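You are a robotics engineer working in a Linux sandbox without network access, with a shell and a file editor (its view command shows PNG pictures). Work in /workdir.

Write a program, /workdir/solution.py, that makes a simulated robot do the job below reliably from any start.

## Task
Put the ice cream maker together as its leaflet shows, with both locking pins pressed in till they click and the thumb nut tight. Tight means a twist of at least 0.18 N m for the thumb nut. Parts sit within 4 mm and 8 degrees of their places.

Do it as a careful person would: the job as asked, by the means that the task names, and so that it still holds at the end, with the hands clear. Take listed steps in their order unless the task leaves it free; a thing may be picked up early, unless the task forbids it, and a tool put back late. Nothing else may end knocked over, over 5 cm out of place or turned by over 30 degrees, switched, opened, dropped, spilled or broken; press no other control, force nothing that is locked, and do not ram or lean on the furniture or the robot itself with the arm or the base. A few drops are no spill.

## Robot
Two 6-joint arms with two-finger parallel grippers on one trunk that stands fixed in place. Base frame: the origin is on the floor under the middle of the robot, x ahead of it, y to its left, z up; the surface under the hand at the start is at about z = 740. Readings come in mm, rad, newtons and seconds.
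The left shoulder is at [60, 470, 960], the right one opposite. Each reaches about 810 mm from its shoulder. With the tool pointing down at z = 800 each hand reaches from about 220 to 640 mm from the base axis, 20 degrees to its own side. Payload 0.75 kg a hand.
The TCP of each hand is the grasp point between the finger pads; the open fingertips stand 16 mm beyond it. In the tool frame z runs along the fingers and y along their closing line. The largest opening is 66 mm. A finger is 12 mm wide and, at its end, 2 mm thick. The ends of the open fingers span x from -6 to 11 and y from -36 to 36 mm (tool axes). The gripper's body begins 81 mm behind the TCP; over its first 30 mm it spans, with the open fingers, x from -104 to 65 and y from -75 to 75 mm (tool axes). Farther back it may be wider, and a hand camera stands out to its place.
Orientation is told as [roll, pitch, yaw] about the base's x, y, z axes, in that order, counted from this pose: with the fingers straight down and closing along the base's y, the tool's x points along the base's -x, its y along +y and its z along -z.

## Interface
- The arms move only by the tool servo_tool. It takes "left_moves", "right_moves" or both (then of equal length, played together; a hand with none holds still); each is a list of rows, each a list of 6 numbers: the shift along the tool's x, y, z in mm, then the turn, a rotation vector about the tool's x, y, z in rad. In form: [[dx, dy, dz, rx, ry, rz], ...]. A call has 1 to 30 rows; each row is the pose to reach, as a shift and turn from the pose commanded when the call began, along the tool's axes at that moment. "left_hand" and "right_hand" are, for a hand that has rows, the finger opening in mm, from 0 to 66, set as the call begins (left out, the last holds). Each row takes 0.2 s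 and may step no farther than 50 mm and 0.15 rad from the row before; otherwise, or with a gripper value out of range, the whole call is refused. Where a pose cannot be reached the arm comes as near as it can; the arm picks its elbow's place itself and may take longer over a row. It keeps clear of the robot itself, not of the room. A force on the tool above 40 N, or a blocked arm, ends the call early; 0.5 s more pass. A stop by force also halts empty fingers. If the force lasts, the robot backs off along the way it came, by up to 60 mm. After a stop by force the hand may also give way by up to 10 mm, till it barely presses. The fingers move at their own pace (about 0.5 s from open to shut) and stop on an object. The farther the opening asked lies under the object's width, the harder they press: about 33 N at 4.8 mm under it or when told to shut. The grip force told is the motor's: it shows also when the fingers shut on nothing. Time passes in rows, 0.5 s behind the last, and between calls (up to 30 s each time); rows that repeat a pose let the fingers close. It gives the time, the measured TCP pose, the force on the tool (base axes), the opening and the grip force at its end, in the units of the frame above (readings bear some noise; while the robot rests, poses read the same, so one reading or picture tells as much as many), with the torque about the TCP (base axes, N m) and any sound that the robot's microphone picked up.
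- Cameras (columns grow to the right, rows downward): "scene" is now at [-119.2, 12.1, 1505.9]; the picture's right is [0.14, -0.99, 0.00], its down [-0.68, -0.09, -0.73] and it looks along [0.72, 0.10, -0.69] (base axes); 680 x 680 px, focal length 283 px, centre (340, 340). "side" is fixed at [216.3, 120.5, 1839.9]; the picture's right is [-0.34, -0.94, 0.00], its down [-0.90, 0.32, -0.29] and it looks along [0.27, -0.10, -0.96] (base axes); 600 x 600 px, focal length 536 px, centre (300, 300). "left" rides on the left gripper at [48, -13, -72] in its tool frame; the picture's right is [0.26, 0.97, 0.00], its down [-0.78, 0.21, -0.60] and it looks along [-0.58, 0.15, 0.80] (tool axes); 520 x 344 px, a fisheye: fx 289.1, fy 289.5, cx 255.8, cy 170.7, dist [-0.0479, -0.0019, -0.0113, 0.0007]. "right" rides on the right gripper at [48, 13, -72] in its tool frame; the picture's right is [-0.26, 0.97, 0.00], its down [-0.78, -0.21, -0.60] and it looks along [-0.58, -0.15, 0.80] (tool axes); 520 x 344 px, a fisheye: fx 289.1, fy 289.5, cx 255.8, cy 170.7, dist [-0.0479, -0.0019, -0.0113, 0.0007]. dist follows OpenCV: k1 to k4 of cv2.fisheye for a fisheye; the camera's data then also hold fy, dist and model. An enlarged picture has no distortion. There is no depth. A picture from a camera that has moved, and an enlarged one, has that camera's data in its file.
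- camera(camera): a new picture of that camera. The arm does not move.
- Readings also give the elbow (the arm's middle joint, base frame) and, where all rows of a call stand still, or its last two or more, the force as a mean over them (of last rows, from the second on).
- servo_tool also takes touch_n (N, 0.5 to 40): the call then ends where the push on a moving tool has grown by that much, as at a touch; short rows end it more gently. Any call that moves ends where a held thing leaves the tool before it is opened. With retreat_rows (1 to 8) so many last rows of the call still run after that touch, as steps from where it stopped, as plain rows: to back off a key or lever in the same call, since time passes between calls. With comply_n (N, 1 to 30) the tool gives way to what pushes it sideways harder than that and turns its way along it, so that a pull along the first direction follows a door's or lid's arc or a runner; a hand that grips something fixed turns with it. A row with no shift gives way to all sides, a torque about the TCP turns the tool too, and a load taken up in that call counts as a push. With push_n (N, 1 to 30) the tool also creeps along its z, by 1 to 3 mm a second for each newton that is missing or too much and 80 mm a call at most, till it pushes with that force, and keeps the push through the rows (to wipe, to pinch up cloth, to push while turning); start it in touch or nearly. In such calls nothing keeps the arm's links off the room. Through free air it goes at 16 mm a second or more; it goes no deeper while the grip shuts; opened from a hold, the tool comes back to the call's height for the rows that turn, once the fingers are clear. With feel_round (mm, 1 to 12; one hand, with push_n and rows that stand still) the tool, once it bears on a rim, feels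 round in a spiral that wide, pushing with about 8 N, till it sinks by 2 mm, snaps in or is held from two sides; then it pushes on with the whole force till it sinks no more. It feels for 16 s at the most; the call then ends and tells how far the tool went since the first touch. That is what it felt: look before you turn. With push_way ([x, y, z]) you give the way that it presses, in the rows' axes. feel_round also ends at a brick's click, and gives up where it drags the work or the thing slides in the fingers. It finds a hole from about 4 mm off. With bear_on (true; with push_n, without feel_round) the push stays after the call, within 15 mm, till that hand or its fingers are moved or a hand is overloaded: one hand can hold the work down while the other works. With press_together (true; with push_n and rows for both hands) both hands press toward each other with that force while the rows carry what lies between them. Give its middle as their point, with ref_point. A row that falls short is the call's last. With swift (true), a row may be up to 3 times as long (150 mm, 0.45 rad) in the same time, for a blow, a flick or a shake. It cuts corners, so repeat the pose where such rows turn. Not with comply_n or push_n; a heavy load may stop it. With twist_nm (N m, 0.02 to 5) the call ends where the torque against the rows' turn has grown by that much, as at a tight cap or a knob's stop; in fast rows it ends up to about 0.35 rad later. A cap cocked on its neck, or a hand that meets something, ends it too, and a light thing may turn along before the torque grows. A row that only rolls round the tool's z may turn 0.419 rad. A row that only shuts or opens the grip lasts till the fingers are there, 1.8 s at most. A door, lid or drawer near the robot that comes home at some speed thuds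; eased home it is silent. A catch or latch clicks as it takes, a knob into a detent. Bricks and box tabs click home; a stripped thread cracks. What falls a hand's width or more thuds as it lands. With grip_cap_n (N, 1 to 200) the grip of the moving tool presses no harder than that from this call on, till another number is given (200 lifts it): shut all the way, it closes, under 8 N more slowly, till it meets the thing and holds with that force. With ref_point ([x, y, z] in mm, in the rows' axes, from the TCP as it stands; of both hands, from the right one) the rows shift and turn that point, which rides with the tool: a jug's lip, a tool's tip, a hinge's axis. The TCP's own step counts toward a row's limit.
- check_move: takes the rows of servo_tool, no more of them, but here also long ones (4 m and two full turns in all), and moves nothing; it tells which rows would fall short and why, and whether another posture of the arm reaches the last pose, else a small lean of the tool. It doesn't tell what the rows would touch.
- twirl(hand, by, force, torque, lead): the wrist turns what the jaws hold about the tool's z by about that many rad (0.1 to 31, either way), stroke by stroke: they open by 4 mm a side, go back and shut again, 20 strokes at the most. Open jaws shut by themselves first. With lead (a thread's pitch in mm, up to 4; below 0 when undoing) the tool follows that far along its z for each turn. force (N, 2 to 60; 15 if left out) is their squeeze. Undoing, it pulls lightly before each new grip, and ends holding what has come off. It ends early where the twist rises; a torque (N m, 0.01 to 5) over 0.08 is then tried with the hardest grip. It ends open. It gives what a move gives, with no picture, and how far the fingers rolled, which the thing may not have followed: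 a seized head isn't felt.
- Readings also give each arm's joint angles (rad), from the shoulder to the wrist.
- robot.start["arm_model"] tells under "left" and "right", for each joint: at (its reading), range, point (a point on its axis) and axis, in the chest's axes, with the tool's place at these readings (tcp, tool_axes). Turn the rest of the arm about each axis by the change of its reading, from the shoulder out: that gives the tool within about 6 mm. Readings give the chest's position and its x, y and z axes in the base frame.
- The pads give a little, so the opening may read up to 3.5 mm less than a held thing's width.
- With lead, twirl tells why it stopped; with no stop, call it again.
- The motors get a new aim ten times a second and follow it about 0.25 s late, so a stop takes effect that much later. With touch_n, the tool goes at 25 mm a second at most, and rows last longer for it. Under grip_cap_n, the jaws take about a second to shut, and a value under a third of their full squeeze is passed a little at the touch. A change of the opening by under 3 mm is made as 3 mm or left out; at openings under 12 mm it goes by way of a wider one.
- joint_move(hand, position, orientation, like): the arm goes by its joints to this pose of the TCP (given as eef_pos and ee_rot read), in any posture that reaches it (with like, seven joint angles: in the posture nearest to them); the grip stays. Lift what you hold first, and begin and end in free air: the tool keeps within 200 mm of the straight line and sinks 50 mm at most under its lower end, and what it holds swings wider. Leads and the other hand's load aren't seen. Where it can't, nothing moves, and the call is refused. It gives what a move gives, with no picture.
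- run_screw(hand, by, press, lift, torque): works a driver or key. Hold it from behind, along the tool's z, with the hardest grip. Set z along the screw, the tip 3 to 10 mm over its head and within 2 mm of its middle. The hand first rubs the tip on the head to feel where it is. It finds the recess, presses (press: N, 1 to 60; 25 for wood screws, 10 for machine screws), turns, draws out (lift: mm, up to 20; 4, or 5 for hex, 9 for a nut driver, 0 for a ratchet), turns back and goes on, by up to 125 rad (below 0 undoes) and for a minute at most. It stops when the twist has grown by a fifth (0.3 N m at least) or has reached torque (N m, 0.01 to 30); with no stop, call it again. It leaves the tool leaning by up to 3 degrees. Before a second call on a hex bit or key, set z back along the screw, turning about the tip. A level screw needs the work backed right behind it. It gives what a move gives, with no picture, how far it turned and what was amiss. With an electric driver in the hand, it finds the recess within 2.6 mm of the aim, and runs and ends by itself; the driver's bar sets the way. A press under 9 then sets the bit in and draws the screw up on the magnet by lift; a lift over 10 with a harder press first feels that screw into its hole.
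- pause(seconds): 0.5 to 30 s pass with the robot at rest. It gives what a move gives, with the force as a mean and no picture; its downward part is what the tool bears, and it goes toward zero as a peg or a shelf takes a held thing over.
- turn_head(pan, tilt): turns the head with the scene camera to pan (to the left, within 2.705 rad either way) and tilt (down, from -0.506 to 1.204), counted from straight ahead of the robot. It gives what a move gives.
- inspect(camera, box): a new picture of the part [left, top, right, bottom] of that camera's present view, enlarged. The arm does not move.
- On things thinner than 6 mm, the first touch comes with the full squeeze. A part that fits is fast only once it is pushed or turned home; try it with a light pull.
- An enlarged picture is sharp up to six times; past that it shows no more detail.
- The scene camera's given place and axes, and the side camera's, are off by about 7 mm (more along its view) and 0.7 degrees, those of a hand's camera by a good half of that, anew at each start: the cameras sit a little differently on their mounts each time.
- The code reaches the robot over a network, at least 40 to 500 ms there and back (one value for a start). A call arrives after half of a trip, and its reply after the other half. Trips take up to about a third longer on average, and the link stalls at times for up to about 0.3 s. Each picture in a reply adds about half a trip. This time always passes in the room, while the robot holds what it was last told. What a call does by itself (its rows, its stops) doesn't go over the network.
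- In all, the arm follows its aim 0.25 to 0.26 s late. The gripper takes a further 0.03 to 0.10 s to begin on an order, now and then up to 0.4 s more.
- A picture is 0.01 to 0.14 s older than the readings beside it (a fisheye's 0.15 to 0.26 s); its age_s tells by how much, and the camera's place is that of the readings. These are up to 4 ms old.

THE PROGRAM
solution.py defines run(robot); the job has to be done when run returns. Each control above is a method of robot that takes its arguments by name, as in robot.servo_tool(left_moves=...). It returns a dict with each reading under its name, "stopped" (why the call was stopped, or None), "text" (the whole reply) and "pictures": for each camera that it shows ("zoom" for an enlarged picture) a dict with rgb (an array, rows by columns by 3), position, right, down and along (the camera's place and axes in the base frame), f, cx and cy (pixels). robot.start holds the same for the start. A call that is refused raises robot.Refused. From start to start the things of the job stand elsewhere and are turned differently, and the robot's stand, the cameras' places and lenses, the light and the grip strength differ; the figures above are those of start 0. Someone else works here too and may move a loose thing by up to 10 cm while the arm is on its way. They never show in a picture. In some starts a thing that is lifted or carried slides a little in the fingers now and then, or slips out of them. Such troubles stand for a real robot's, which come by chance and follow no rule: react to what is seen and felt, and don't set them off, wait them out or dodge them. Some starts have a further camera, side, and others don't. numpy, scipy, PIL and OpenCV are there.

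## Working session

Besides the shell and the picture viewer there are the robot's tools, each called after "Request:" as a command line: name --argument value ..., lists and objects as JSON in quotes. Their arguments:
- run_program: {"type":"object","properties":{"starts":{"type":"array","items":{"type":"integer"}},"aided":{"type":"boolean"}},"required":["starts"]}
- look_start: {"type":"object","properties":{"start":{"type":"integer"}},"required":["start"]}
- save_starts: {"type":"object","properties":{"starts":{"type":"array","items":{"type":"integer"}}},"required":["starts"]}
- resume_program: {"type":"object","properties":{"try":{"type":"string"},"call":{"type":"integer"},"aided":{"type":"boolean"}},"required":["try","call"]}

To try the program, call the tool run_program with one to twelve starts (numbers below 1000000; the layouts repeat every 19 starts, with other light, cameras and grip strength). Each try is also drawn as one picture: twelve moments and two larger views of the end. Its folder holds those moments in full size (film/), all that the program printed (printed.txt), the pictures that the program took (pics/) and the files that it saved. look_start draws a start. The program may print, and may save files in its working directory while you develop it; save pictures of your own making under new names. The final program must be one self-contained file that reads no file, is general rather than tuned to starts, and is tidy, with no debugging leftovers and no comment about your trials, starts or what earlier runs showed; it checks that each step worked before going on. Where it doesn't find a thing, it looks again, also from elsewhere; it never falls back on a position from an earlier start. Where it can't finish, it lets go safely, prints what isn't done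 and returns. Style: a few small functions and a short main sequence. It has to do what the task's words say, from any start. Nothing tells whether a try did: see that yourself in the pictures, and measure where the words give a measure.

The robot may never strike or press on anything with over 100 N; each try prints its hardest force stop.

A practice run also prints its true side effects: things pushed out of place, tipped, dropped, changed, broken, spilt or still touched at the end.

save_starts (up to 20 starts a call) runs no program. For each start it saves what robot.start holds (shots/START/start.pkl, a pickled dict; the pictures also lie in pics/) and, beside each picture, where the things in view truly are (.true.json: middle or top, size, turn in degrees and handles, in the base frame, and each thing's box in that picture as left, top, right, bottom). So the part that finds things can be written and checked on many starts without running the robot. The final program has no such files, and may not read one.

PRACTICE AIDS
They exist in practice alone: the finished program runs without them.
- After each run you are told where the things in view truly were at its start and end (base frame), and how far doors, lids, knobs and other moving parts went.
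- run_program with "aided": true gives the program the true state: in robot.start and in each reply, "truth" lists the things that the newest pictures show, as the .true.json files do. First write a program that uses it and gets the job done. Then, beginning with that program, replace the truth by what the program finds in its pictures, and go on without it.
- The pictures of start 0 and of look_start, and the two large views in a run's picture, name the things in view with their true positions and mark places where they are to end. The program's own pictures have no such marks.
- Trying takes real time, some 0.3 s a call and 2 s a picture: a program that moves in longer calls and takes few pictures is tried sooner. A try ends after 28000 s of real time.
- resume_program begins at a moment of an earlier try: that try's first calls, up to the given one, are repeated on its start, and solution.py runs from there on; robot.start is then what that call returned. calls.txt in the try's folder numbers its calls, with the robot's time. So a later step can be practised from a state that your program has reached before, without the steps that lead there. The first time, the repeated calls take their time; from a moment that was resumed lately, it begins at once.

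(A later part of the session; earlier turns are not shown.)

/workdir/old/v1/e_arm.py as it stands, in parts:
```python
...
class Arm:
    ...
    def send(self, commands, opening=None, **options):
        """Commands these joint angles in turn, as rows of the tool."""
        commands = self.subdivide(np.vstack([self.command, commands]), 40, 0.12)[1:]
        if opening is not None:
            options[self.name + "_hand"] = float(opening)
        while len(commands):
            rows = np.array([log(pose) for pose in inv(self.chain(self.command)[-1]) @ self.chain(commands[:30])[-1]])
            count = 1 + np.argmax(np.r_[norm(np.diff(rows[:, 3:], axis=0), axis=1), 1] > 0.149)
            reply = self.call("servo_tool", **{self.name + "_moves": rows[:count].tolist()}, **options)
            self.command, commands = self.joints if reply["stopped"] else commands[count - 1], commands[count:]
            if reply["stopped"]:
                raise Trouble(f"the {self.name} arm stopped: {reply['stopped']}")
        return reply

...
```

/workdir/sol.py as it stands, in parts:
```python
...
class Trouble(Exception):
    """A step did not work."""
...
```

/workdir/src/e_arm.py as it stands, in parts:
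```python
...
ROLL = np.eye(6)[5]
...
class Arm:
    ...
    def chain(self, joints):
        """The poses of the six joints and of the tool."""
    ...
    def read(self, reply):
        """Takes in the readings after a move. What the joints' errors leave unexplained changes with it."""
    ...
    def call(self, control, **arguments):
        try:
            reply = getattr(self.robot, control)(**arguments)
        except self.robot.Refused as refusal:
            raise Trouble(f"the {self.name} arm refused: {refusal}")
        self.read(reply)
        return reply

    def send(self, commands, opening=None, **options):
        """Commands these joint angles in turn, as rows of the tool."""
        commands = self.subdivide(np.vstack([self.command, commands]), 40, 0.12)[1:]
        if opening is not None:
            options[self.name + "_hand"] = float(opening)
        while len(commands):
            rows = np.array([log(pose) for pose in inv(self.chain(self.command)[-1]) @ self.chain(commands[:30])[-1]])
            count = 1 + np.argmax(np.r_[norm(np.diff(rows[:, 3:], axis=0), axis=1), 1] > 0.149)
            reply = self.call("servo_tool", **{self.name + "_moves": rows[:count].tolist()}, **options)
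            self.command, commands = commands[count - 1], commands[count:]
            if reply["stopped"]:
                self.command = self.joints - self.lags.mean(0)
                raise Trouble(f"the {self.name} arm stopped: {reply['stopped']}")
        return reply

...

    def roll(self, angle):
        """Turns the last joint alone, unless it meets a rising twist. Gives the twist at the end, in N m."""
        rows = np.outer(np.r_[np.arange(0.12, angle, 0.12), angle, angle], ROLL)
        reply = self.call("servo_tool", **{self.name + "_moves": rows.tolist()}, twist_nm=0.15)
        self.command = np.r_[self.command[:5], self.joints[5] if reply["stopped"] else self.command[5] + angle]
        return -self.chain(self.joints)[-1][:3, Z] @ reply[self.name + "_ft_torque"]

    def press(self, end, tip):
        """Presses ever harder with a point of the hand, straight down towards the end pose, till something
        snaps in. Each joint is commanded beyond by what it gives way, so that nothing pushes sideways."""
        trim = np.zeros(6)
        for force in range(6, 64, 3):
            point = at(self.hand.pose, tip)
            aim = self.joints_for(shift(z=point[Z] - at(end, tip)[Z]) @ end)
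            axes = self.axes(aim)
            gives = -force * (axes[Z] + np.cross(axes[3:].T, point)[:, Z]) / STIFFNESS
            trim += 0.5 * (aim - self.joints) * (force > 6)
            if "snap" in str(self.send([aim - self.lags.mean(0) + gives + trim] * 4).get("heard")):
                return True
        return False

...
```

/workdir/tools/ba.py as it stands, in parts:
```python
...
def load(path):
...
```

```bash
cd /workdir; grep -v "  pic\|  move" runs/026_start41/log.txt | cut -c1-150 | head -150
```

```text
[0 0] CHECKPOINT 8_303 call 303
[0 0] plan left locking pin [604. 378. 757.] cost 17.31 w 20.40 30.40 pitch 80 q [-0.3  1.1  0.7  0.3  1.4  0.8] [-0.6  0.9  1.2 -1.4  1.4  2.1] 3.0s
[0 0] plan left locking pin [457. 326. 760.] cost 16.32 w 20.40 25.40 pitch 80 q [-0.2  0.8  1.4 -0.4  1.2 -2.5] [-0.6  1.   1.  -1.4  1.6 -1.1] 2.7s
[0 0] plan left locking pin [457. 326. 760.] cost 3.78 w 8 18 pitch 80 q [-0.2  0.7  1.5 -0.4  1.2 -2.5] [-0.6  0.5  1.9  0.4  0.9 -1.3] 1.4s
[2 650] plan left locking pin [604. 378. 757.] cost 17.30 w 20.40 30.40 pitch 80 q [-0.3  1.1  0.7  0.3  1.4  0.8] [-0.6  0.9  1.2 -1.4  1.4  2.1] 3.2
[2 650] plan left locking pin [467. 321. 756.] cost 4.09 w 20.40 30.40 pitch 70 q [-0.4  0.9  1.2  0.1  1.4  0.1] [-0.6  0.8  1.4 -1.4  1.2  2. ] 2.6s
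[9 674] grip left 0 19.40 33.20 [4.9, -2.4, 0.9]
[13 684] LOOK locking pin [ 0.3 -3.1 48.6 -0.6  1.  -0.6] base [312.7  -9.1 739.7  -0.1  -0.3   8.8] hand [-35.2   0.4 -19.4  -9.3  70.3 -13. ]
[16 688] LOOK locking pin [ 1.1 -0.3 35.9  0.1  0.2 -0.2] base [312.5  -9.  739.7  -0.1  -0.3   8.9] hand [-35.3   0.4 -19.3  -9.3  70.3 -13.1]
[17 691] AIM locking pin (30.7, 0.8) [-0.2  0.4 32.6  0.1  0.3  0. ]
[21 697] SINK locking pin (22.7,) True [-0.9  0.3 21.9  0.3  0.1  0.3]
[24 702] AIM locking pin (19, 0.6) [-0.3  0.  17.9 -0.1 -0.  -0.2]
[27 706] SINK locking pin (12,) True [-0.4  0.9 11.8  0.3 -0.1  0. ]
[30 712] SINK locking pin (-4, 4) False [-0.9  1.6  8.6  0.6 -0.3  0.2]
[34 716] LOOK locking pin [ 0.   0.3 10.   0.7  1.   0.4] base [312.2  -9.  739.7  -0.1  -0.3   9. ] hand 
[34 716] SEATED locking pin [ 0.   0.3 10.   0.7  1.   0.4]
[34 716] plan left locking pin [410.   7. 884.] cost 3.37 w 0 0 pitch 15 q [-0.9  0.7  1.   0.   1.2 -0.1] [-0.9  0.7  1.   0.   1.2 -0. ] 0.0s
[34 716] plan right locking pin [410.   7. 884.] cost 3.46 w 0 0 pitch 15 q [ 0.9  0.7  0.9 -0.   1.2 -0. ] [ 0.9  0.7  0.9 -0.   1.2 -0. ] 0.0s
[38 727] LOOK locking pin [ 0.2  2.1 10.5  4.3  0.8 -0.5] base [312.2  -9.1 739.7  -0.1  -0.3   9. ] hand 
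[52 752] TEXT servo_tool ["left joints allow a turn about the tool's z of: [2.967, -2.967]", 'heard: snap']
[56 756] LOOK locking pin [-0.4 -0.4  0.   1.1 -0.2  0. ] base [312.5  -9.  739.7  -0.1  -0.3   9.1] hand 
[56 756] CHECKPOINT 10_359 call 359
[56 756] plan left locking pin [604. 378. 757.] cost 17.76 w 20.40 30.40 pitch 80 q [-0.3  1.1  0.7  0.3  1.4  0.8] [-1.6  0.6  1.9  1.8  1.2 -2.5] 2.
[56 756] plan left locking pin [604. 378. 757.] cost 3.91 w 8 18 pitch 100 q [-0.1  1.   0.9 -0.1  1.4 -2.1] [-0.4  0.6  1.8 -0.1  1.   0.2] 1.2s
[64 780] grip left 0 7.00 33.00 [-9.2, 1.1, -0.3]
[65 783] PUT ASIDE locking pin
[69 795] SINK locking pin (-4, 4) False [ 1.7 -0.7 -0.8  0.   0.4  0.1]
[71 799] plan left locking pin [416. 305. 755.] cost 8.53 w 20.40 25.40 pitch 80 q [-0.3  0.4  2.2 -0.4  0.4 -2.7] [-1.6  0.6  1.9  1.8  1.2 -2.5] 2.3
[71 799] plan left locking pin [416. 305. 755.] cost 2.73 w 20.40 30.40 pitch 90 q [-0.4  0.4  2.1 -0.   0.6 -0. ] [-0.4  0.4  2.1 -0.   0.6  0. ] 1.2
[77 813] grip left 0 19.60 32.90 [-1.5, 0.3, -0.7]
[78 816] PUT ASIDE locking pin
[82 824] SINK locking pin (-4, 4) False [-0.1  0.  -2.2  0.3  0.3 -0.1]
[84 828] plan left locking pin [416. 305. 757.] cost 6.33 w 20.40 30.40 pitch 80 q [-0.4  0.4  2.2 -0.4  0.4 -2.7] [-1.6  0.6  1.9  1.8  1.2 -2.5] 3.4
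[92 849] grip left 0 19.40 33.00 [2.3, 0.2, 0.0]
[97 864] LOOK locking pin [-0.6 -0.2 44.4  0.4  0.9  0. ] base [312.2  -8.9 739.7  -0.1  -0.3   9.3] hand [-36.8   0.3 -14.7  15.8  78.8  18.6]
[100 868] LOOK locking pin [-0.6 -1.5 31.2 -0.1  0.2 -0.1] base [312.1  -8.8 739.7  -0.1  -0.3   9.2] hand [-36.9   0.3 -14.6  15.8  79.   18.5]
[101 871] AIM locking pin (30.7, 0.8) [-0.   0.1 29.5 -0.1  0.1 -0.1]
[104 875] SINK locking pin (22.7,) True [-0.   0.7 19.5  0.   0.2  0.3]
[105 877] AIM locking pin (19, 0.6) [ 0.   0.4 18.6  0.1  0.   0.1]
[108 881] SINK locking pin (12,) True [-0.  -0.2 11.8 -0.1 -0.2 -0.1]
[111 886] SINK locking pin (-4, 4) False [ 0.4 -1.1 12.3 -0.5 -0.4 -0. ]
[115 890] LOOK locking pin [-0.4 -2.4 13.2 -3.9  9.9 -1.1] base [312.1  -8.8 739.7  -0.1  -0.3   9.1] hand 
[115 890] Trouble: the locking pin does not sit in its place
[115 890] TROUBLE in settle the locking pin does not sit in its place
[115 890] CHECKPOINT trouble_418 call 418
[124 908] CHECKPOINT 10_427 call 427
[124 908] plan right locking pin [212. -27. 886.] cost 1.65 w 20.40 30.40 pitch 0 q [1.2 0.5 1.3 0.1 1.5 2.4] [ 1.2  0.4  1.4 -0.   1.3  2.5] 10.1s
[131 936] grip right 0 20.10 32.90 [2.1, 5.3, 2.7]
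[135 941] LOOK locking pin [-0.6 -1.1 48.2  1.  -1.8 -0. ] base [312.1  -8.9 739.8  -0.1  -0.3   9.1] hand [ -4.1   1.  -43.7   2.5  -0.9  67.4]
[138 946] LOOK locking pin [ 0.5  2.5 36.6  3.9 -0.4 -0. ] base [312.   -8.8 739.8  -0.1  -0.3   9.2] hand [ -5.4   2.1 -43.1   5.8   0.7  67.3]
[139 950] AIM locking pin (30.7, 0.8) [-0.6  0.  32.8  0.1  0.1 -0.2]
[143 956] SINK locking pin (22.7,) True [-0.2  1.1 21.7  0.3 -0.  -0.1]
[145 959] AIM locking pin (19, 0.6) [ 0.1 -0.2 19.5  0.1 -0.1 -0.3]
[148 964] SINK locking pin (12,) True [-0.1  1.1 11.4  0.4 -0.   0. ]
[151 969] SINK locking pin (-4, 4) False [ 0.3  1.2  7.7  0.5 -0.1  0.3]
[155 973] LOOK locking pin [ 3.7 -0.6  5.2 -3.4 -3.   2. ] base [311.9  -9.  739.8  -0.1  -0.3   9.1] hand 
[155 973] Trouble: the locking pin does not sit in its place
[155 973] TROUBLE in settle the locking pin does not sit in its place
[155 973] CHECKPOINT trouble_458 call 458
[164 989] CHECKPOINT 10_467 call 467
[164 989] plan right locking pin [216. -26. 878.] cost 1.59 w 20.40 30.40 pitch 0 q [ 1.3  0.5  1.4 -0.1  1.3  2.5] [ 1.2  0.4  1.4 -0.   1.3  2.5] 10
[171 1018] grip right 0 19.40 33.30 [-0.7, -0.2, -0.1]
[175 1023] LOOK locking pin [ 0.8  1.7 50.6  1.1  0.1 -0.1] base [312.   -8.8 739.8  -0.1  -0.3   9.1] hand [ -3.5  -0.1 -43.2   0.8   0.7  67.5]
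[178 1028] LOOK locking pin [-0.4 -1.2 35.1 -0.5 -0.2 -0.1] base [312.   -8.9 739.8  -0.1  -0.3   9.2] hand [ -3.1  -0.1 -43.3   0.5   0.2  67.5]
[183 1037] AIM locking pin (30.7, 0.8) [-0.6 -0.2 30.7 -0.   0.1  0.1]
[186 1042] SINK locking pin (22.7,) True [ 0.2  0.6 22.3  0.2 -0.  -0.2]
[187 1043] AIM locking pin (19, 0.6) [ 0.1  0.2 17.3  0.   0.  -0.2]
[190 1048] SINK locking pin (12,) True [ 0.3 -0.  10.9  0.2 -0.1 -0. ]
[194 1054] SINK locking pin (-4, 4) False [ 0.2  0.2  5.7  0.3 -0.1 -0.1]
[198 1058] LOOK locking pin [ 0.6 -1.6  4.8 -1.9  0.  -0.1] base [312.   -8.9 739.9  -0.1  -0.3   9.1] hand 
[198 1058] SEATED locking pin [ 0.6 -1.6  4.8 -1.9  0.  -0.1]
[198 1058] plan left locking pin [213. -27. 877.] cost 3.10 w 0 0 pitch 15 q [-1.2  0.4  1.4 -0.1  1.   0.5] [-1.2  0.5  1.4 -0.1  1.1  0.5] 0.0s
[198 1058] plan right locking pin [213. -27. 877.] cost 3.08 w 0 0 pitch 15 q [ 1.3  0.4  1.5 -0.2  1.1  1. ] [ 1.3  0.3  1.6 -0.2  1.1  1. ] 0.1s
[201 1067] LOOK locking pin [ 2.8  0.5  5.1  1.9 -3.   0.8] base [312.   -9.  739.9  -0.1  -0.3   9.1] hand 
[217 1094] TEXT servo_tool ["right joints allow a turn about the tool's z of: [2.094, -4.014]", 'heard: snap']
[221 1099] LOOK locking pin [ 2.5 -1.4  0.  -0.9 -3.5  0.1] base [312.   -8.9 739.9  -0.1  -0.3   9.1] hand 
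[221 1099] CHECKPOINT 12_524 call 524
[221 1099] plan right crank [ 382. -349.  745.] cost 1.72 w 19.40 35.40 pitch 0 q [ 0.4  0.4  2.1  0.   0.6 -0.8] [ 1.1  0.6  1.1 -0.   1.4 -2.2] 0.0s
[227 1114] grip right 0 19.40 33.30 [-1.1, -0.7, 0.4]
[231 1123] LOOK crank [-0.9 -1.7 44.5  0.7  0.6  0.5] base [ 2.5  0.4 18.7 -0.4 -0.9 90.6] hand [-10.9   0.1 -17.2   0.5   1.6   0.8]
[234 1127] LOOK crank [-0.8  0.  22.2  0.3 -0.   0.1] base [ 2.4  0.4 18.6 -0.4 -0.8 90.6] hand [-11.    0.1 -17.    0.5   1.7   0.8]
[237 1133] AIM crank (25.6, 1.2) [ 0.1  0.3 24.   0.2 -0.2 -0. ]
[239 1136] SINK crank (17.6,) True [ 0.3  0.4 17.5  0.  -0.1  0.1]
[240 1138] AIM crank (14, 0.5) [ 0.2  0.2 14.  -0.1  0.1 -0.1]
[245 1145] SINK crank (6,) True [-0.3 -0.2  2.4 -0.2  0.3 -0.1]
[248 1150] SINK crank (-4, 4) False [-1.2 -0.6 -0.4 -0.4  0.5  0.2]
[252 1154] LOOK crank [-1.  -0.7  0.1 -0.1  5.7 -0.7] base [ 2.2 -0.4 18.3 -0.6 -0.8 90.1] hand 
[252 1154] SEATED crank [-1.  -0.7  0.1 -0.1  5.7 -0.7]
[252 1154] CHECKPOINT 13_555 call 555
[252 1154] plan left thumb nut [437. 255. 746.] cost 1.11 w 26.40 40.40 pitch 8 q [-0.5  0.6  1.7  0.1  0.8 -2. ] [-1.1  0.6  1.1 -0.   1.3  0.2] 0.4s
[261 1180] grip left 0 26.20 32.90 [2.5, -2.1, -0.5]
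[265 1189] LOOK thumb nut [ 1.2  1.9 61.9 -1.1  2.6 -1.5] base [ 2.2  0.1 17.6 -0.6 -0.7 91.7] hand [  -3.7    0.3  -19.    -7.7    4.1 -157.2]
[268 1194] LOOK thumb nut [ 1.8 -0.3 15.   0.1 -0.3 -0.1] base [ 2.2  0.1 17.7 -0.6 -0.7 91.7] hand [  -3.7    0.2  -19.    -7.5    4.  -157.2]
[273 1204] AIM thumb nut (14, 0.5) [ 0.4  0.3 13.1  0.  -0.1 -0.1]
[276 1209] SINK thumb nut (6.5,) False [-2.1  0.7 11.1  0.3  1.   0.1]
[279 1210] LOOK thumb nut [ 1.5  0.8 16.3  0.1  0.  -0. ] base [ 2.2  0.1 17.7 -0.6 -0.7 91.7] hand [  -3.8    0.3  -19.1   -7.2    4.  -157.2]
[282 1217] AIM thumb nut (14, 0.5) [ 0.3  0.3 14.5  0.2  0.   0. ]
[286 1223] SINK thumb nut (6.5,) True [-0.9 -1.4  6.   0.   0.4  0.1]
[288 1226] SINK thumb nut (-4, 4) False [-1.6 -0.5  6.   0.   0.7  0.1]
[292 1230] LOOK thumb nut [ 0.3  0.1  5.6 -0.4 -1.2  0.3] base [ 2.1  0.2 17.7 -0.6 -0.7 91.8] hand 
[292 1230] SEATED thumb nut [ 0.3  0.1  5.6 -0.4 -1.2  0.3]
[292 1230] plan right crank [312.  -8. 907.] cost 0.42 w 22.40 38.40 pitch 80 q [ 1.6  0.6  1.8 -1.6  1.4  2.4] [ 1.6  0.6  1.8 -1.6  1.4  2.4] 0.1s
[302 1259] grip right 24.40 24.30 0.00 [0.3, -1.8, 0.6]
[306 1266] LOOK thumb nut [-0.4  0.3  4.7  0.1 -0.7 30.6] base [ 2.3  0.2 17.8 -0.6 -0.7 90. ] hand 
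[310 1276] grip left 0 25.80 33.10 [-1.7, 4.8, 0.5]
[311 1280]   roll 1.80 0.03 -0.81 25.80
[312 1284]   roll 1.80 0.06 0.99 25.80
[313 1288]   roll 1.60 0.08 2.59 25.80
[314 1289] grip left 35 34.90 0.20 [5.9, -13.4, 1.9]
[318 1305] grip left 0 26.20 33.00 [1.6, -3.0, -0.4]
[319 1309]   roll 1.80 0.04 -0.81 26.20
[320 1314]   roll 1.80 0.07 0.99 26.20
[321 1317]   roll 1.60 0.10 2.60 26.20
[322 1319] grip left 35 35.00 0.10 [-0.4, 0.7, -3.3]
[326 1334] grip left 0 26.20 32.90 [2.3, -3.6, 0.2]
[327 1338]   roll 1.80 0.09 -0.80 26.20
[328 1342]   roll 1.80 0.08 1.00 26.00
[329 1346]   roll 1.60 0.10 2.59 26.20
[330 1348] grip left 35 35.00 0.00 [3.4, -8.2, 1.2]
[334 1363] grip left 0 25.30 33.40 [-6.8, 14.1, -2.0]
[335 1367]   roll 1.80 0.05 -0.80 25.30
[336 1369] TEXT servo_tool ["left joints allow a turn about the tool's z of: [3.491, -2.618]", 'stopped in row 5 (left hand): the torque grew by the a
[336 1369]   roll 1.80 -0.06 -0.43 25.20
[337 1370] TEXT servo_tool ["left joints allow a turn about the tool's z of: [3.316, -2.618]", 'stopped in row 3 (left hand): the torque grew by the a
[337 1370]   roll 1.80 -0.05 -0.34 25.20
[338 1371] TEXT servo_tool ["left joints allow a turn about the tool's z of: [3.316, -2.793]", 'stopped in row 3 (left hand): the torque grew by the a
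[338 1371]   roll 1.80 -0.04 -0.27 25.20
[339 1372] TEXT servo_tool ["left joints allow a turn about the tool's z of: [3.142, -2.793]", 'stopped in row 3 (left hand): the torque grew by the a
[339 1372]   roll 1.80 -0.02 -0.20 25.20
[340 1374] TEXT servo_tool ["left joints allow a turn about the tool's z of: [3.142, -2.793]", 'stopped in row 3 (left hand): the torque grew by the a
[340 1374]   roll 1.80 -0.03 -0.14 25.20
[341 1375] TEXT servo_tool ["left joints allow a turn about the tool's z of: [3.142, -2.967]", 'stopped in row 3 (left hand): the torque grew by the a
[341 1375]   roll 1.80 -0.05 -0.07 25.20
[342 1376] TEXT servo_tool ["left joints allow a turn about the tool's z of: [2.967, -2.967]", 'stopped in row 3 (left hand): the torque grew by the a
[342 1376]   roll 1.80 0.01 -0.00 25.20
[343 1377] TEXT servo_tool ["left joints allow a turn about the tool's z of: [2.967, -3.142]", 'stopped in row 3 (left hand): the torque grew by the a
[343 1377]   roll 1.80 -0.02 0.08 24.80
[344 1378] TEXT servo_tool ["left joints allow a turn about the tool's z of: [2.793, -3.142]", 'stopped in row 3 (left hand): the torque grew by the a
[344 1378]   roll 1.80 -0.07 0.14 24.70
[345 1380] TEXT servo_tool ["left joints allow a turn about the tool's z of: [2.793, -3.142]", 'stopped in row 3 (left hand): the torque grew by the a
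[345 1380]   roll 1.80 -0.02 0.24 22.60
[346 1387]   roll 1.80 0.16 2.03 20.70
[347 1388]   roll 0.07 0.13 2.09 20.70
[348 1390]   roll 0.49 0.14 2.59 20.70
[349 1392] grip left 35 34.70 0.00 [2.2, -1.6, 0.0]
[353 1407] grip left 0 25.80 32.50 [1.1, -4.9, 2.0]
[354 1411]   roll 1.80 0.06 -0.81 25.80
[355 1415]   roll 1.80 0.03 0.99 25.70
[356 1419]   roll 1.60 0.09 2.59 25.70
[357 1421] grip left 35 35.50 0.10 [2.5, -3.0, 1.4]
```

View /workdir/runs/026_start41/film.png

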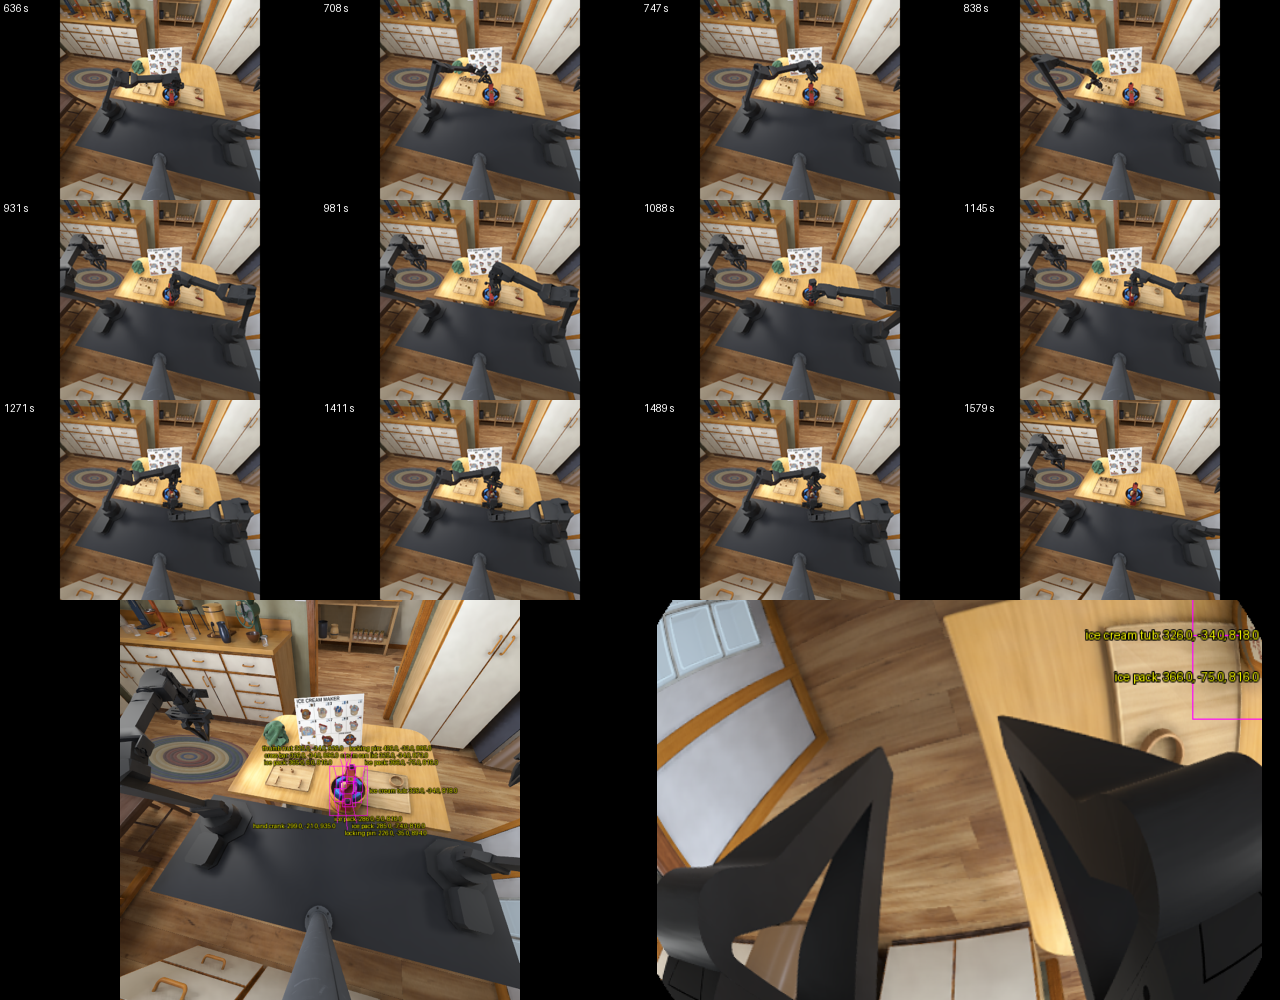

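```bash
cd /workdir; grep -v "  pic" runs/026_start41/log.txt | awk -F'[][ ]' '$2>=303' | grep -v TEXT | cut -c1-120 | awk '/move/||/grip left 0/||/roll/||/Trouble/||/LOOK/' | awk '{printf "%s | ", $0; if(NR%2==0)print ""}' | tr -s ' ' | cut -c1-200; python3 - <<'E'
import pickle
st,rec=pickle.load(open('runs/026_start41/rec.pkl','rb'))
for i in list(range(309,314))+list(range(333,349)):
    k,kw,r=rec[i]; print(i+1,r['left_eef_pos'],r['left_ft_force'],r['left_ft_torque'],r['right_ft_force'],r['left_gripper_width'])
E
```

```text
[304 1266] move left 28 [308. -9. 986.] err [-1.2 0.1 -2.5] w 35.70 | [306 1266] LOOK thumb nut [-0.4 0.3 4.7 0.1 -0.7 30.6] base [ 2.3 0.2 17.8 -0.6 -0.7 90. ] hand | 
[307 1271] move left 4 [311. -8. 952.] err [ 0.6 0.4 -6. ] w 35.70 | [308 1273] move left 2 [311. -9. 937.] err [ 0.2 -0.1 -5.2] w 35.70 | 
[309 1274] move left 1 [310. -8. 937.] err [-0.5 1. -4.8] w 35.70 | [310 1276] grip left 0 25.80 33.10 [-1.7, 4.8, 0.5] | 
[311 1280] roll 1.80 0.03 -0.81 25.80 | [312 1284] roll 1.80 0.06 0.99 25.80 | 
[313 1288] roll 1.60 0.08 2.59 25.80 | [317 1303] move left 1 [311. -9. 936.] err [ 0.4 0.1 -4.3] w 34.90 | 
[318 1305] grip left 0 26.20 33.00 [1.6, -3.0, -0.4] | [319 1309] roll 1.80 0.04 -0.81 26.20 | 
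[320 1314] roll 1.80 0.07 0.99 26.20 | [321 1317] roll 1.60 0.10 2.60 26.20 | 
[325 1332] move left 1 [311. -9. 937.] err [ 0.4 -0.4 -1.7] w 35.00 | [326 1334] grip left 0 26.20 32.90 [2.3, -3.6, 0.2] | 
[327 1338] roll 1.80 0.09 -0.80 26.20 | [328 1342] roll 1.80 0.08 1.00 26.00 | 
[329 1346] roll 1.60 0.10 2.59 26.20 | [333 1361] move left 1 [311. -10. 936.] err [-0.1 -0.9 -1.9] w 35.00 | 
[334 1363] grip left 0 25.30 33.40 [-6.8, 14.1, -2.0] | [335 1367] roll 1.80 0.05 -0.80 25.30 | 
[336 1369] roll 1.80 -0.06 -0.43 25.20 | [337 1370] roll 1.80 -0.05 -0.34 25.20 | 
[338 1371] roll 1.80 -0.04 -0.27 25.20 | [339 1372] roll 1.80 -0.02 -0.20 25.20 | 
[340 1374] roll 1.80 -0.03 -0.14 25.20 | [341 1375] roll 1.80 -0.05 -0.07 25.20 | 
[342 1376] roll 1.80 0.01 -0.00 25.20 | [343 1377] roll 1.80 -0.02 0.08 24.80 | 
[344 1378] roll 1.80 -0.07 0.14 24.70 | [345 1380] roll 1.80 -0.02 0.24 22.60 | 
[346 1387] roll 1.80 0.16 2.03 20.70 | [347 1388] roll 0.07 0.13 2.09 20.70 | 
[348 1390] roll 0.49 0.14 2.59 20.70 | [352 1406] move left 1 [311. -6. 938.] err [-0. 2.6 -0.2] w 34.70 | 
[353 1407] grip left 0 25.80 32.50 [1.1, -4.9, 2.0] | [354 1411] roll 1.80 0.06 -0.81 25.80 | 
[355 1415] roll 1.80 0.03 0.99 25.70 | [356 1419] roll 1.60 0.09 2.59 25.70 | 
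[360 1435] move left 1 [310. -5. 936.] err [-1.2 3.9 -1.9] w 35.50 | [361 1436] grip left 0 25.20 33.50 [-0.3, 1.0, 0.6] | 
[362 1440] roll 1.80 0.03 -0.81 25.20 | [363 1442] roll 1.80 -0.04 -0.43 25.20 | 
[364 1446] roll 1.80 0.09 1.35 25.20 | [365 1450] roll 1.23 0.06 2.58 25.20 | 
[369 1466] move left 1 [309. -7. 936.] err [-2.2 1.9 -2.4] w 35.00 | [370 1468] grip left 0 25.30 32.90 [7.3, -12.1, 4.1] | 
[371 1472] roll 1.80 0.02 -0.82 25.30 | [372 1476] roll 1.80 0.05 0.98 25.30 | 
[373 1480] roll 1.60 0.06 2.58 25.20 | [377 1496] move left 1 [308. -6. 937.] err [-2.3 2.6 -0.7] w 35.20 | 
[378 1498] grip left 0 25.70 33.00 [8.8, -16.1, 10.0] | [379 1502] roll 1.80 0.11 -0.82 25.50 | 
[380 1504] roll 1.80 -0.01 -0.39 25.20 | [381 1509] roll 1.80 -0.05 0.58 25.20 | 
[382 1510] roll 1.80 -0.23 0.69 25.20 | [383 1511] roll 1.80 -0.19 0.80 25.20 | 
[384 1513] roll 1.80 -0.23 0.91 25.20 | [385 1514] roll 1.69 -0.19 1.00 25.20 | 
[386 1515] roll 1.60 -0.28 1.11 25.20 | [387 1516] roll 1.49 -0.26 1.21 25.20 | 
[388 1518] roll 1.39 -0.24 1.30 25.20 | [389 1519] roll 1.30 -0.25 1.39 25.20 | 
[390 1520] roll 1.21 -0.21 1.48 25.20 | [391 1521] roll 1.12 -0.20 1.55 25.20 | 
[392 1523] roll 1.05 -0.16 1.63 25.20 | [393 1524] roll 0.97 -0.19 1.70 25.20 | 
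[394 1525] roll 0.90 -0.16 1.77 25.20 | [395 1526] roll 0.83 -0.14 1.83 25.20 | 
[396 1527] roll 0.77 -0.15 1.90 25.30 | [397 1529] roll 0.70 -0.15 1.98 23.80 | 
[398 1530] roll 0.62 -0.00 2.15 20.90 | [399 1531] roll 0.45 -0.04 2.21 0.00 | 
[400 1533] roll 0.39 0.10 2.59 0.00 | [404 1549] move left 1 [317. -5. 941.] err [6.1 3.8 3.1] w 35.00 | 
[405 1550] grip left 0 0.00 25.30 [-2.2, 3.6, -0.6] | [405 1550] Trouble: the thumb nut is not between the fingers | 
[406 1552] move left 1 [323. -2. 941.] err [ 6.1 3.4 -0.3] w 10.00 | [407 1554] move left 5 [328. 3. 990.] err [ 5.4 4.4 -1.2] w 10.00 | 
[409 1562] move left 27 [ 295. 563. 1086.] err [-4.7 3.3 6.3] w 10.00 | [411 1564] move right 1 [236. -11. 941.] err [-6. 7. 5.1] w 34.30 | 
[412 1567] move right 5 [179. -13. 944.] err [-6.6 4.6 1.4] w 34.30 | [414 1576] move right 31 [ 297. -550. 1087.] err [-3.1 10.3 7.1] w 34.30 | 
310 [317.5, -0.9, 935.1] [-1.7, 4.8, 0.5] [0.18, -0.01, 0.04] [-0.1, -0.8, 0.4] 25.8
311 [318.5, -2.0, 936.1] [3.7, -7.3, 0.4] [0.23, 0.01, 0.04] [0.8, 0.1, -0.1] 25.8
312 [317.2, -2.9, 936.5] [5.5, -9.6, 0.7] [0.2, 0.16, 0.07] [0.4, 0.0, 0.0] 25.8
313 [316.9, -3.0, 936.3] [2.7, -9.5, -0.3] [0.19, 0.02, 0.08] [-0.4, -0.1, 0.2] 25.8
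314 [317.3, -2.7, 936.2] [5.9, -13.4, 1.9] [0.23, 0.04, 0.05] [-0.1, 0.2, 0.1] 34.9
334 [317.3, -1.8, 935.0] [-6.8, 14.1, -2.0] [-0.3, -0.19, 0.02] [0.0, -0.2, 0.0] 25.3
335 [317.2, -2.3, 936.0] [-6.2, 10.1, -6.0] [-0.17, -0.15, 0.04] [0.4, 0.5, 0.7] 25.3
336 [316.0, -3.1, 936.5] [-2.6, 4.8, -3.6] [-0.05, -0.13, -0.06] [0.6, -2.1, 0.9] 25.2
337 [315.8, -2.8, 936.4] [-0.6, 1.4, -0.4] [0.18, 0.07, -0.04] [0.6, -4.9, -0.1] 25.2
338 [315.7, -2.4, 935.5] [-2.2, 5.1, -2.4] [-0.05, -0.04, -0.04] [0.1, -4.2, 0.7] 25.2
339 [315.6, -2.0, 934.9] [-0.9, 2.7, -1.7] [-0.03, 0.01, -0.02] [-0.2, -2.4, -0.9] 25.2
340 [315.4, -1.2, 934.6] [-1.0, 2.3, -0.5] [-0.09, -0.08, -0.03] [1.2, -5.4, 1.3] 25.2
341 [315.3, -0.6, 934.0] [-0.5, 0.0, 0.2] [-0.08, -0.1, -0.05] [-0.1, -3.9, 0.9] 25.2
342 [315.1, 0.2, 933.9] [-1.8, 2.6, -0.4] [-0.14, -0.1, 0.0] [1.1, -2.4, 0.4] 25.2
343 [315.5, 0.6, 933.8] [-0.2, 3.2, -0.8] [-0.2, -0.18, -0.03] [1.8, -4.8, 0.4] 24.8
344 [315.5, 1.6, 933.6] [-0.3, 2.9, 0.9] [-0.16, -0.03, -0.07] [-0.1, -3.8, 0.8] 24.7
345 [316.1, 3.4, 933.7] [-0.7, 2.0, 2.0] [-0.23, -0.06, -0.03] [0.7, -3.4, 0.0] 22.6
346 [325.3, 2.5, 934.5] [2.1, 2.5, -5.0] [-0.38, -0.26, 0.14] [0.3, -1.1, 0.0] 20.7
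347 [325.1, 2.3, 934.5] [11.8, -16.2, 3.3] [0.07, 0.04, 0.13] [0.5, -1.5, 0.5] 20.7
348 [322.1, 0.1, 934.5] [7.6, -11.9, -0.9] [0.19, -0.14, 0.14] [-0.8, -1.3, -0.2] 20.7
349 [318.4, 1.5, 934.4] [2.2, -1.6, 0.0] [-0.23, -0.24, 0.01] [0.5, -0.7, -0.4] 34.7
```

```bash
cd /workdir; python3 - <<'E'
import pickle
st,rec=pickle.load(open('runs/026_start41/rec.pkl','rb'))
for i in (335,336,379,380,381,382,397,398):
    k,kw,r=rec[i]; print(i+1,r['stopped'],r.get('heard'))
for i in list(range(361,366))+list(range(377,401)):
    k,kw,r=rec[i]; print(i+1,r['left_eef_pos'],r['left_ee_rot'],r['left_ft_force'],r['left_ft_torque'],r['right_eef_pos'],r['right_ft_force'],r['left_gripper_width'])
print(rec[380][2]['text'][:1500])
E
grep -v "  pic\|move" runs/023_start41/log.txt | cut -c1-250 | sed -n 1,40p
```

```text
336 stopped in row 5 (left hand): the torque grew by the amount asked; the commanded pose is now the measured one None
337 stopped in row 3 (left hand): the torque grew by the amount asked; the commanded pose is now the measured one None
380 stopped in row 5 (left hand): the torque grew by the amount asked; the commanded pose is now the measured one None
381 stopped in row 9 (left hand): the torque grew by the amount asked; the commanded pose is now the measured one None
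382 stopped in row 3 (left hand): the torque grew by the amount asked; the commanded pose is now the measured one None
383 stopped in row 3 (left hand): the torque grew by the amount asked; the commanded pose is now the measured one None
398 stopped in row 4 (left hand): the torque grew by the amount asked; the commanded pose is now the measured one None
399 stopped in row 3 (left hand): the torque grew by the amount asked; the commanded pose is now the measured one None
362 [315.1, 1.4, 934.0] [0.045, -0.004, -0.274] [-3.4, 5.7, -0.1] [-0.49, -0.07, 0.02] [236.6, -13.1, 922.6] [0.0, 0.8, 0.1] 25.2
363 [314.6, 1.7, 934.0] [0.046, 0.016, -0.658] [-1.5, 3.9, 0.3] [-0.03, -0.05, -0.04] [236.4, -12.0, 923.4] [0.1, -2.3, 1.2] 25.2
364 [316.0, 1.8, 933.6] [-0.025, 0.04, -2.438] [0.4, -1.7, 0.5] [-0.02, 0.07, 0.09] [236.2, -11.7, 923.6] [0.4, -1.1, 0.5] 25.2
365 [315.3, 1.0, 933.4] [-0.045, -0.007, 2.613] [8.0, -12.1, 5.9] [0.34, 0.22, 0.08] [236.2, -11.4, 924.2] [0.7, -0.1, -0.6] 25.2
366 [315.3, 0.9, 933.4] [-0.044, -0.005, 2.612] [-0.2, -1.0, 0.8] [0.04, 0.04, 0.04] [236.1, -11.3, 924.3] [0.5, -1.0, -0.1] 35.0
378 [314.9, 0.8, 934.9] [-0.013, -0.04, 1.524] [8.8, -16.1, 10.0] [0.24, 0.2, 0.02] [236.3, -11.8, 923.7] [-0.4, 0.4, 0.0] 25.7
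379 [314.0, 1.5, 934.7] [0.047, -0.002, -0.269] [1.9, -6.3, 6.0] [0.12, 0.02, 0.11] [236.4, -11.7, 923.8] [1.1, 0.7, 0.1] 25.5
380 [314.3, 1.8, 934.5] [0.042, 0.019, -0.7] [-0.7, 1.6, -0.8] [-0.16, -0.02, -0.01] [235.9, -11.3, 923.5] [0.4, -4.1, 1.1] 25.2
381 [315.3, 2.7, 934.6] [0.009, 0.045, -1.664] [-1.0, 2.9, -0.4] [-0.17, -0.17, -0.06] [235.4, -10.7, 924.1] [0.0, -3.1, -0.1] 25.2
382 [316.2, 3.1, 934.7] [0.007, 0.047, -1.777] [-1.0, 3.5, 0.4] [-0.22, -0.01, -0.23] [236.1, -11.6, 923.6] [-0.3, -2.7, -0.1] 25.2
383 [316.4, 3.0, 934.6] [0.002, 0.049, -1.883] [1.2, 0.9, -0.2] [-0.24, -0.06, -0.2] [236.4, -11.8, 923.7] [-0.3, -4.5, 1.2] 25.2
384 [316.4, 3.1, 934.6] [-0.004, 0.047, -1.992] [0.8, 2.4, -0.6] [-0.28, -0.09, -0.24] [236.7, -11.9, 923.9] [0.1, -3.6, 1.3] 25.2
385 [316.2, 2.9, 934.7] [-0.007, 0.047, -2.088] [-0.1, 3.0, 1.0] [-0.24, -0.11, -0.2] [236.8, -11.8, 923.9] [0.8, -0.8, 0.7] 25.2
386 [316.0, 2.8, 934.7] [-0.014, 0.044, -2.195] [-0.7, 2.7, -0.3] [-0.27, -0.06, -0.29] [236.9, -12.1, 923.9] [0.4, -2.1, 0.5] 25.2
387 [315.7, 2.5, 934.7] [-0.018, 0.04, -2.291] [-0.8, 3.8, 0.1] [-0.34, -0.16, -0.27] [236.4, -11.7, 923.9] [-0.8, -0.5, 1.2] 25.2
388 [315.5, 2.4, 934.8] [-0.021, 0.037, -2.386] [1.1, 1.4, 0.6] [-0.29, -0.12, -0.25] [236.3, -11.7, 923.9] [0.0, -1.4, 0.3] 25.2
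389 [315.4, 2.3, 934.8] [-0.024, 0.033, -2.475] [1.3, -0.4, 0.3] [-0.25, -0.05, -0.25] [236.3, -11.6, 923.9] [0.1, -1.3, 0.8] 25.2
390 [315.6, 2.2, 934.8] [-0.026, 0.03, -2.559] [0.8, -0.1, -0.4] [-0.24, -0.1, -0.22] [236.3, -11.6, 923.9] [0.6, -1.6, 0.9] 25.2
391 [315.9, 2.0, 934.7] [-0.026, 0.028, -2.637] [1.9, -1.0, 0.5] [-0.27, -0.1, -0.21] [236.1, -11.2, 923.9] [0.4, -2.0, 0.0] 25.2
392 [315.7, 1.8, 934.6] [-0.028, 0.024, -2.71] [1.8, -1.5, 0.6] [-0.15, -0.07, -0.16] [235.7, -11.1, 923.9] [1.0, -4.4, 1.0] 25.2
393 [316.2, 1.7, 934.6] [-0.028, 0.023, -2.781] [1.0, -1.7, 0.1] [-0.23, -0.07, -0.2] [235.5, -10.9, 924.2] [0.8, -3.5, 1.1] 25.2
394 [316.4, 1.8, 934.5] [-0.028, 0.021, -2.848] [-0.8, 5.6, 0.1] [-0.26, -0.11, -0.17] [235.2, -10.8, 924.2] [-0.2, -3.7, 0.6] 25.2
395 [316.7, 1.5, 934.4] [-0.028, 0.021, -2.913] [1.4, -1.5, 0.2] [-0.28, -0.1, -0.15] [234.9, -10.6, 924.1] [-0.2, -2.2, 1.1] 25.2
396 [317.5, 1.6, 934.6] [-0.03, 0.019, -2.979] [0.9, 0.2, 0.7] [-0.27, -0.03, -0.15] [234.3, -10.4, 924.2] [0.1, -5.0, 1.1] 25.3
397 [319.4, 2.0, 934.5] [-0.03, 0.019, -3.053] [0.0, 2.3, -0.1] [-0.32, -0.06, -0.16] [234.1, -10.4, 924.2] [1.5, -5.7, 1.7] 23.8
398 [323.7, 3.0, 934.8] [-0.028, 0.023, 3.063] [3.0, -1.2, 0.2] [-0.06, 0.07, 0.0] [233.3, -9.8, 924.5] [0.2, -4.6, 0.9] 20.9
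399 [327.6, 3.8, 935.5] [-0.028, 0.028, 3.002] [3.1, -3.1, 1.6] [-0.05, 0.05, -0.04] [233.1, -9.8, 924.4] [0.6, -4.9, -0.3] 0.0
400 [327.4, 3.3, 936.0] [-0.035, 0.016, 2.63] [-0.9, 3.2, -3.0] [0.01, -0.02, 0.1] [233.1, -9.7, 924.5] [1.4, -3.5, 0.2] 0.0
401 [327.8, 3.2, 936.4] [-0.035, 0.016, 2.623] [1.5, -3.4, 1.9] [0.19, 0.09, 0.04] [233.0, -9.8, 924.5] [1.0, -3.2, 1.3] 35.0
clock: 1508.8
left_eef_pos: [315.3, 2.7, 934.6]
left_ee_rot: [0.009, 0.045, -1.664]
left_ft_force: [-1.0, 2.9, -0.4]
left_ft_torque: [-0.17, -0.17, -0.06]
left_gripper_width: 25.2
left_grip_force: 32.9
left_joint angles: [1.082, 0.705, 0.0, 0.92, -0.033, 1.552, -0.579]
left_elbow: [172.1, 258.0, 1150.0]
right_eef_pos: [235.4, -10.7, 924.1]
right_ee_rot: [-0.571, -1.437, 0.726]
right_ft_force: [0.0, -3.1, -0.1]
right_ft_torque: [0.02, 0.06, 0.19]
right_gripper_width: 24.5
right_grip_force: 0.1
right_joint angles: [1.62, 0.635, 0.0, 1.759, -1.569, 1.419, 2.314]
right_elbow: [48.9, -244.1, 1165.9]
left joints allow a turn about the tool's z of: [2.443, -3.491]
chest position: [-0.0, 0.2, 959.8]
chest axes: [[1.0, 0.0, 0.0], [0.0, 1.0, 0.0], [0.0, 0.0, 1.0]]
head pan, tilt: [0.197, 1.023]
stopped in row 9 (left hand): the torque grew by the amount asked; the commanded pose is now the measured one
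[4 883] nut [   1.91    0.14    4.36    0.65   -1.12 -165.4 ] crank [  3.74  -0.19 165.89 -10.28  -0.05 179.01]
[4 883] plan right crank cost 17.10 w 22.80 32.80 pitch 80 q [ 1.6   0.63  1.79 -1.62  1.46  2.41] [ 1.6   0.63  1.79 -1.62  1.46  2.41] 1.0s
[4 883] hold 17.10 [  66.73    0.     36.69  137.9    -0.   -115.71] [ 1.6   0.63  1.79 -1.62  1.46  2.41]
[14 914] grip right 24.50 24.30 0.10 [0.2, 1.8, 0.2]
[21 930] hand [-0.21  0.16 19.35  0.2  -0.25 79.33]
[21 930] CHECKPOINT ready call 451
[22 931] grip left 0 25.20 33.20 [1.3, -2.9, 0.3]
[27 943] 0 25.20 [-0.04, -0.05, -0.09, -0.02] 2.59 [ 0.89  0.42 21.1 ] [([317.0, -3.0, 934.0], 78.0, 0)] [([287.0, -9.0, 935.0], -172.0, 6)]
[28 945] grip left 35 35.20 0.10 [1.5, -2.6, -1.2]
[32 960] grip left 0 25.70 33.20 [5.5, -10.5, 3.5]
[37 972] 1 25.50 [-0.05, -0.06, -0.04, -0.06] 2.59 [ 0.8  -0.17 23.31] [([316.0, -3.0, 931.0], 144.0, 1)] [([286.0, -9.0, 933.0], -172.0, 7)]
[38 974] grip left 35 35.50 0.00 [1.3, -1.5, 0.9]
[42 990] grip left 0 26.40 33.40 [-6.2, 9.7, -1.1]
[47 1001] 2 26.40 [-0.08, -0.0, -0.04, -0.08] 2.59 [ 0.34  0.11 22.83] [([318.0, -4.0, 932.0], -153.0, 0)] [([287.0, -9.0, 934.0], -173.0, 7)]
[48 1004] grip left 35 35.40 0.00 [1.0, -1.6, 1.0]
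[52 1019] grip left 0 26.20 32.90 [-1.8, 2.3, 0.6]
[57 1031] 3 26.20 [-0.06, -0.08, -0.07, -0.04] 2.59 [ 0.84  0.02 21.73] [([317.0, -4.0, 929.0], -89.0, 0)] [([287.0, -9.0, 933.0], -173.0, 7)]
[58 1034] grip left 35 35.00 0.00 [1.9, -1.2, 1.0]
[62 1049] grip left 0 25.30 32.90 [-5.4, 9.2, 0.0]
[67 1061] 4 25.20 [-0.04, -0.01, -0.01, -0.07] 2.59 [ 0.34  0.11 21.93] [([317.0, -4.0, 932.0], -26.0, 0)] [([287.0, -9.0, 936.0], -173.0, 7)]
[68 1064] grip left 35 35.20 0.00 [1.0, -1.2, 0.6]
[72 1079] grip left 0 25.30 33.20 [4.3, -8.6, 3.4]
[77 1091] 5 25.30 [-0.04, -0.0, -0.06, -0.07] 2.59 [ 0.29  0.42 21.32] [([316.0, -3.0, 928.0], 40.0, 0)] [([287.0, -9.0, 934.0], -172.0, 4)]
[78 1093] grip left 35 35.40 0.00 [1.9, -5.5, 0.2]
[82 1108] grip left 0 26.20 32.80 [0.9, -1.8, 0.1]
[87 1120] 6 26.20 [-0.04, -0.03, -0.07, -0.04] 2.58 [-0.06  0.17 21.73] [([317.0, -4.0, 927.0], 103.0, 0)] [([288.0, -8.0, 935.0], -172.0, 1)]
[88 1122] grip left 35 35.20 0.00 [6.4, -13.0, 4.3]
[91 1136] CHECKPOINT snug call 521
[92 1137] -2.57 -2.58 -0.03 []
[93 1138] -2.54 -2.55 -0.03 []
[94 1140] -2.51 -2.52 -0.02 []
[95 1141] -2.48 -2.49 -0.04 []
[96 1142] -2.45 -2.46 -0.06 []
[97 1144] -2.42 -2.43 -0.04 []
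[98 1145] -2.39 -2.39 -0.04 []
[99 1146] -2.36 -2.37 -0.03 []
[100 1148] -2.33 -2.34 -0.06 []
[101 1149] -2.30 -2.31 -0.02 []
[102 1150] -2.27 -2.27 -0.04 []
[103 1152] -2.24 -2.25 -0.03 []
```

```bash
cd /workdir; python3 - <<'E'
def sub(f,a,b):
    s=open(f).read(); assert a in s,(f,a); open(f,'w').write(s.replace(a,b,1))
def cut(f,a,b,new):
    s=open(f).read(); i=s.index(a); j=s.index(b,i) if b else len(s); open(f,'w').write(s[:i]+new+s[j:])
f='src/e_arm.py'
sub(f,'''            self.command, commands = commands[count - 1], commands[count:]
            if reply["stopped"]:
                self.command = self.joints - self.lags.mean(0)
''','''            self.command, commands = self.joints if reply["stopped"] else commands[count - 1], commands[count:]
            if reply["stopped"]:
''')
cut(f,'    def roll(self, angle):','    def press(','''    def roll(self, angle, step):
        """Turns the last joint alone to this angle. Gives the twist against it at the end, in N m."""
        angles = np.linspace(0, angle - self.command[5], 2 + int(abs(angle - self.command[5]) / step))
        for part in np.array_split(angles[1:], 1 + int(abs(angles[-1]) / 2.7)):
            rows = np.outer(part - part[0] + angles[1], ROLL)
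            reply = self.call("servo_tool", **{self.name + "_moves": rows.tolist()})
            self.command = self.joints if reply["stopped"] else self.command + rows[-1]
            if reply["stopped"]:
                raise Trouble(f"the {self.name} arm stopped: {reply['stopped']}")
        return -self.chain(self.joints)[-1][:3, Z] @ reply[self.name + "_ft_torque"]

''')
E
sed -n '/    def call/,/    def move/p' src/e_arm.py
```

```text
    def call(self, control, **arguments):
        try:
            reply = getattr(self.robot, control)(**arguments)
        except self.robot.Refused as refusal:
            raise Trouble(f"the {self.name} arm refused: {refusal}")
        self.read(reply)
        return reply

    def send(self, commands, opening=None, **options):
        """Commands these joint angles in turn, as rows of the tool."""
        commands = self.subdivide(np.vstack([self.command, commands]), 40, 0.12)[1:]
        if opening is not None:
            options[self.name + "_hand"] = float(opening)
        while len(commands):
            rows = np.array([log(pose) for pose in inv(self.chain(self.command)[-1]) @ self.chain(commands[:30])[-1]])
            count = 1 + np.argmax(np.r_[norm(np.diff(rows[:, 3:], axis=0), axis=1), 1] > 0.149)
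            reply = self.call("servo_tool", **{self.name + "_moves": rows[:count].tolist()}, **options)
            self.command, commands = self.joints if reply["stopped"] else commands[count - 1], commands[count:]
            if reply["stopped"]:
                raise Trouble(f"the {self.name} arm stopped: {reply['stopped']}")
        return reply

    def move(self, path, opening=None, learn=0.6):
```

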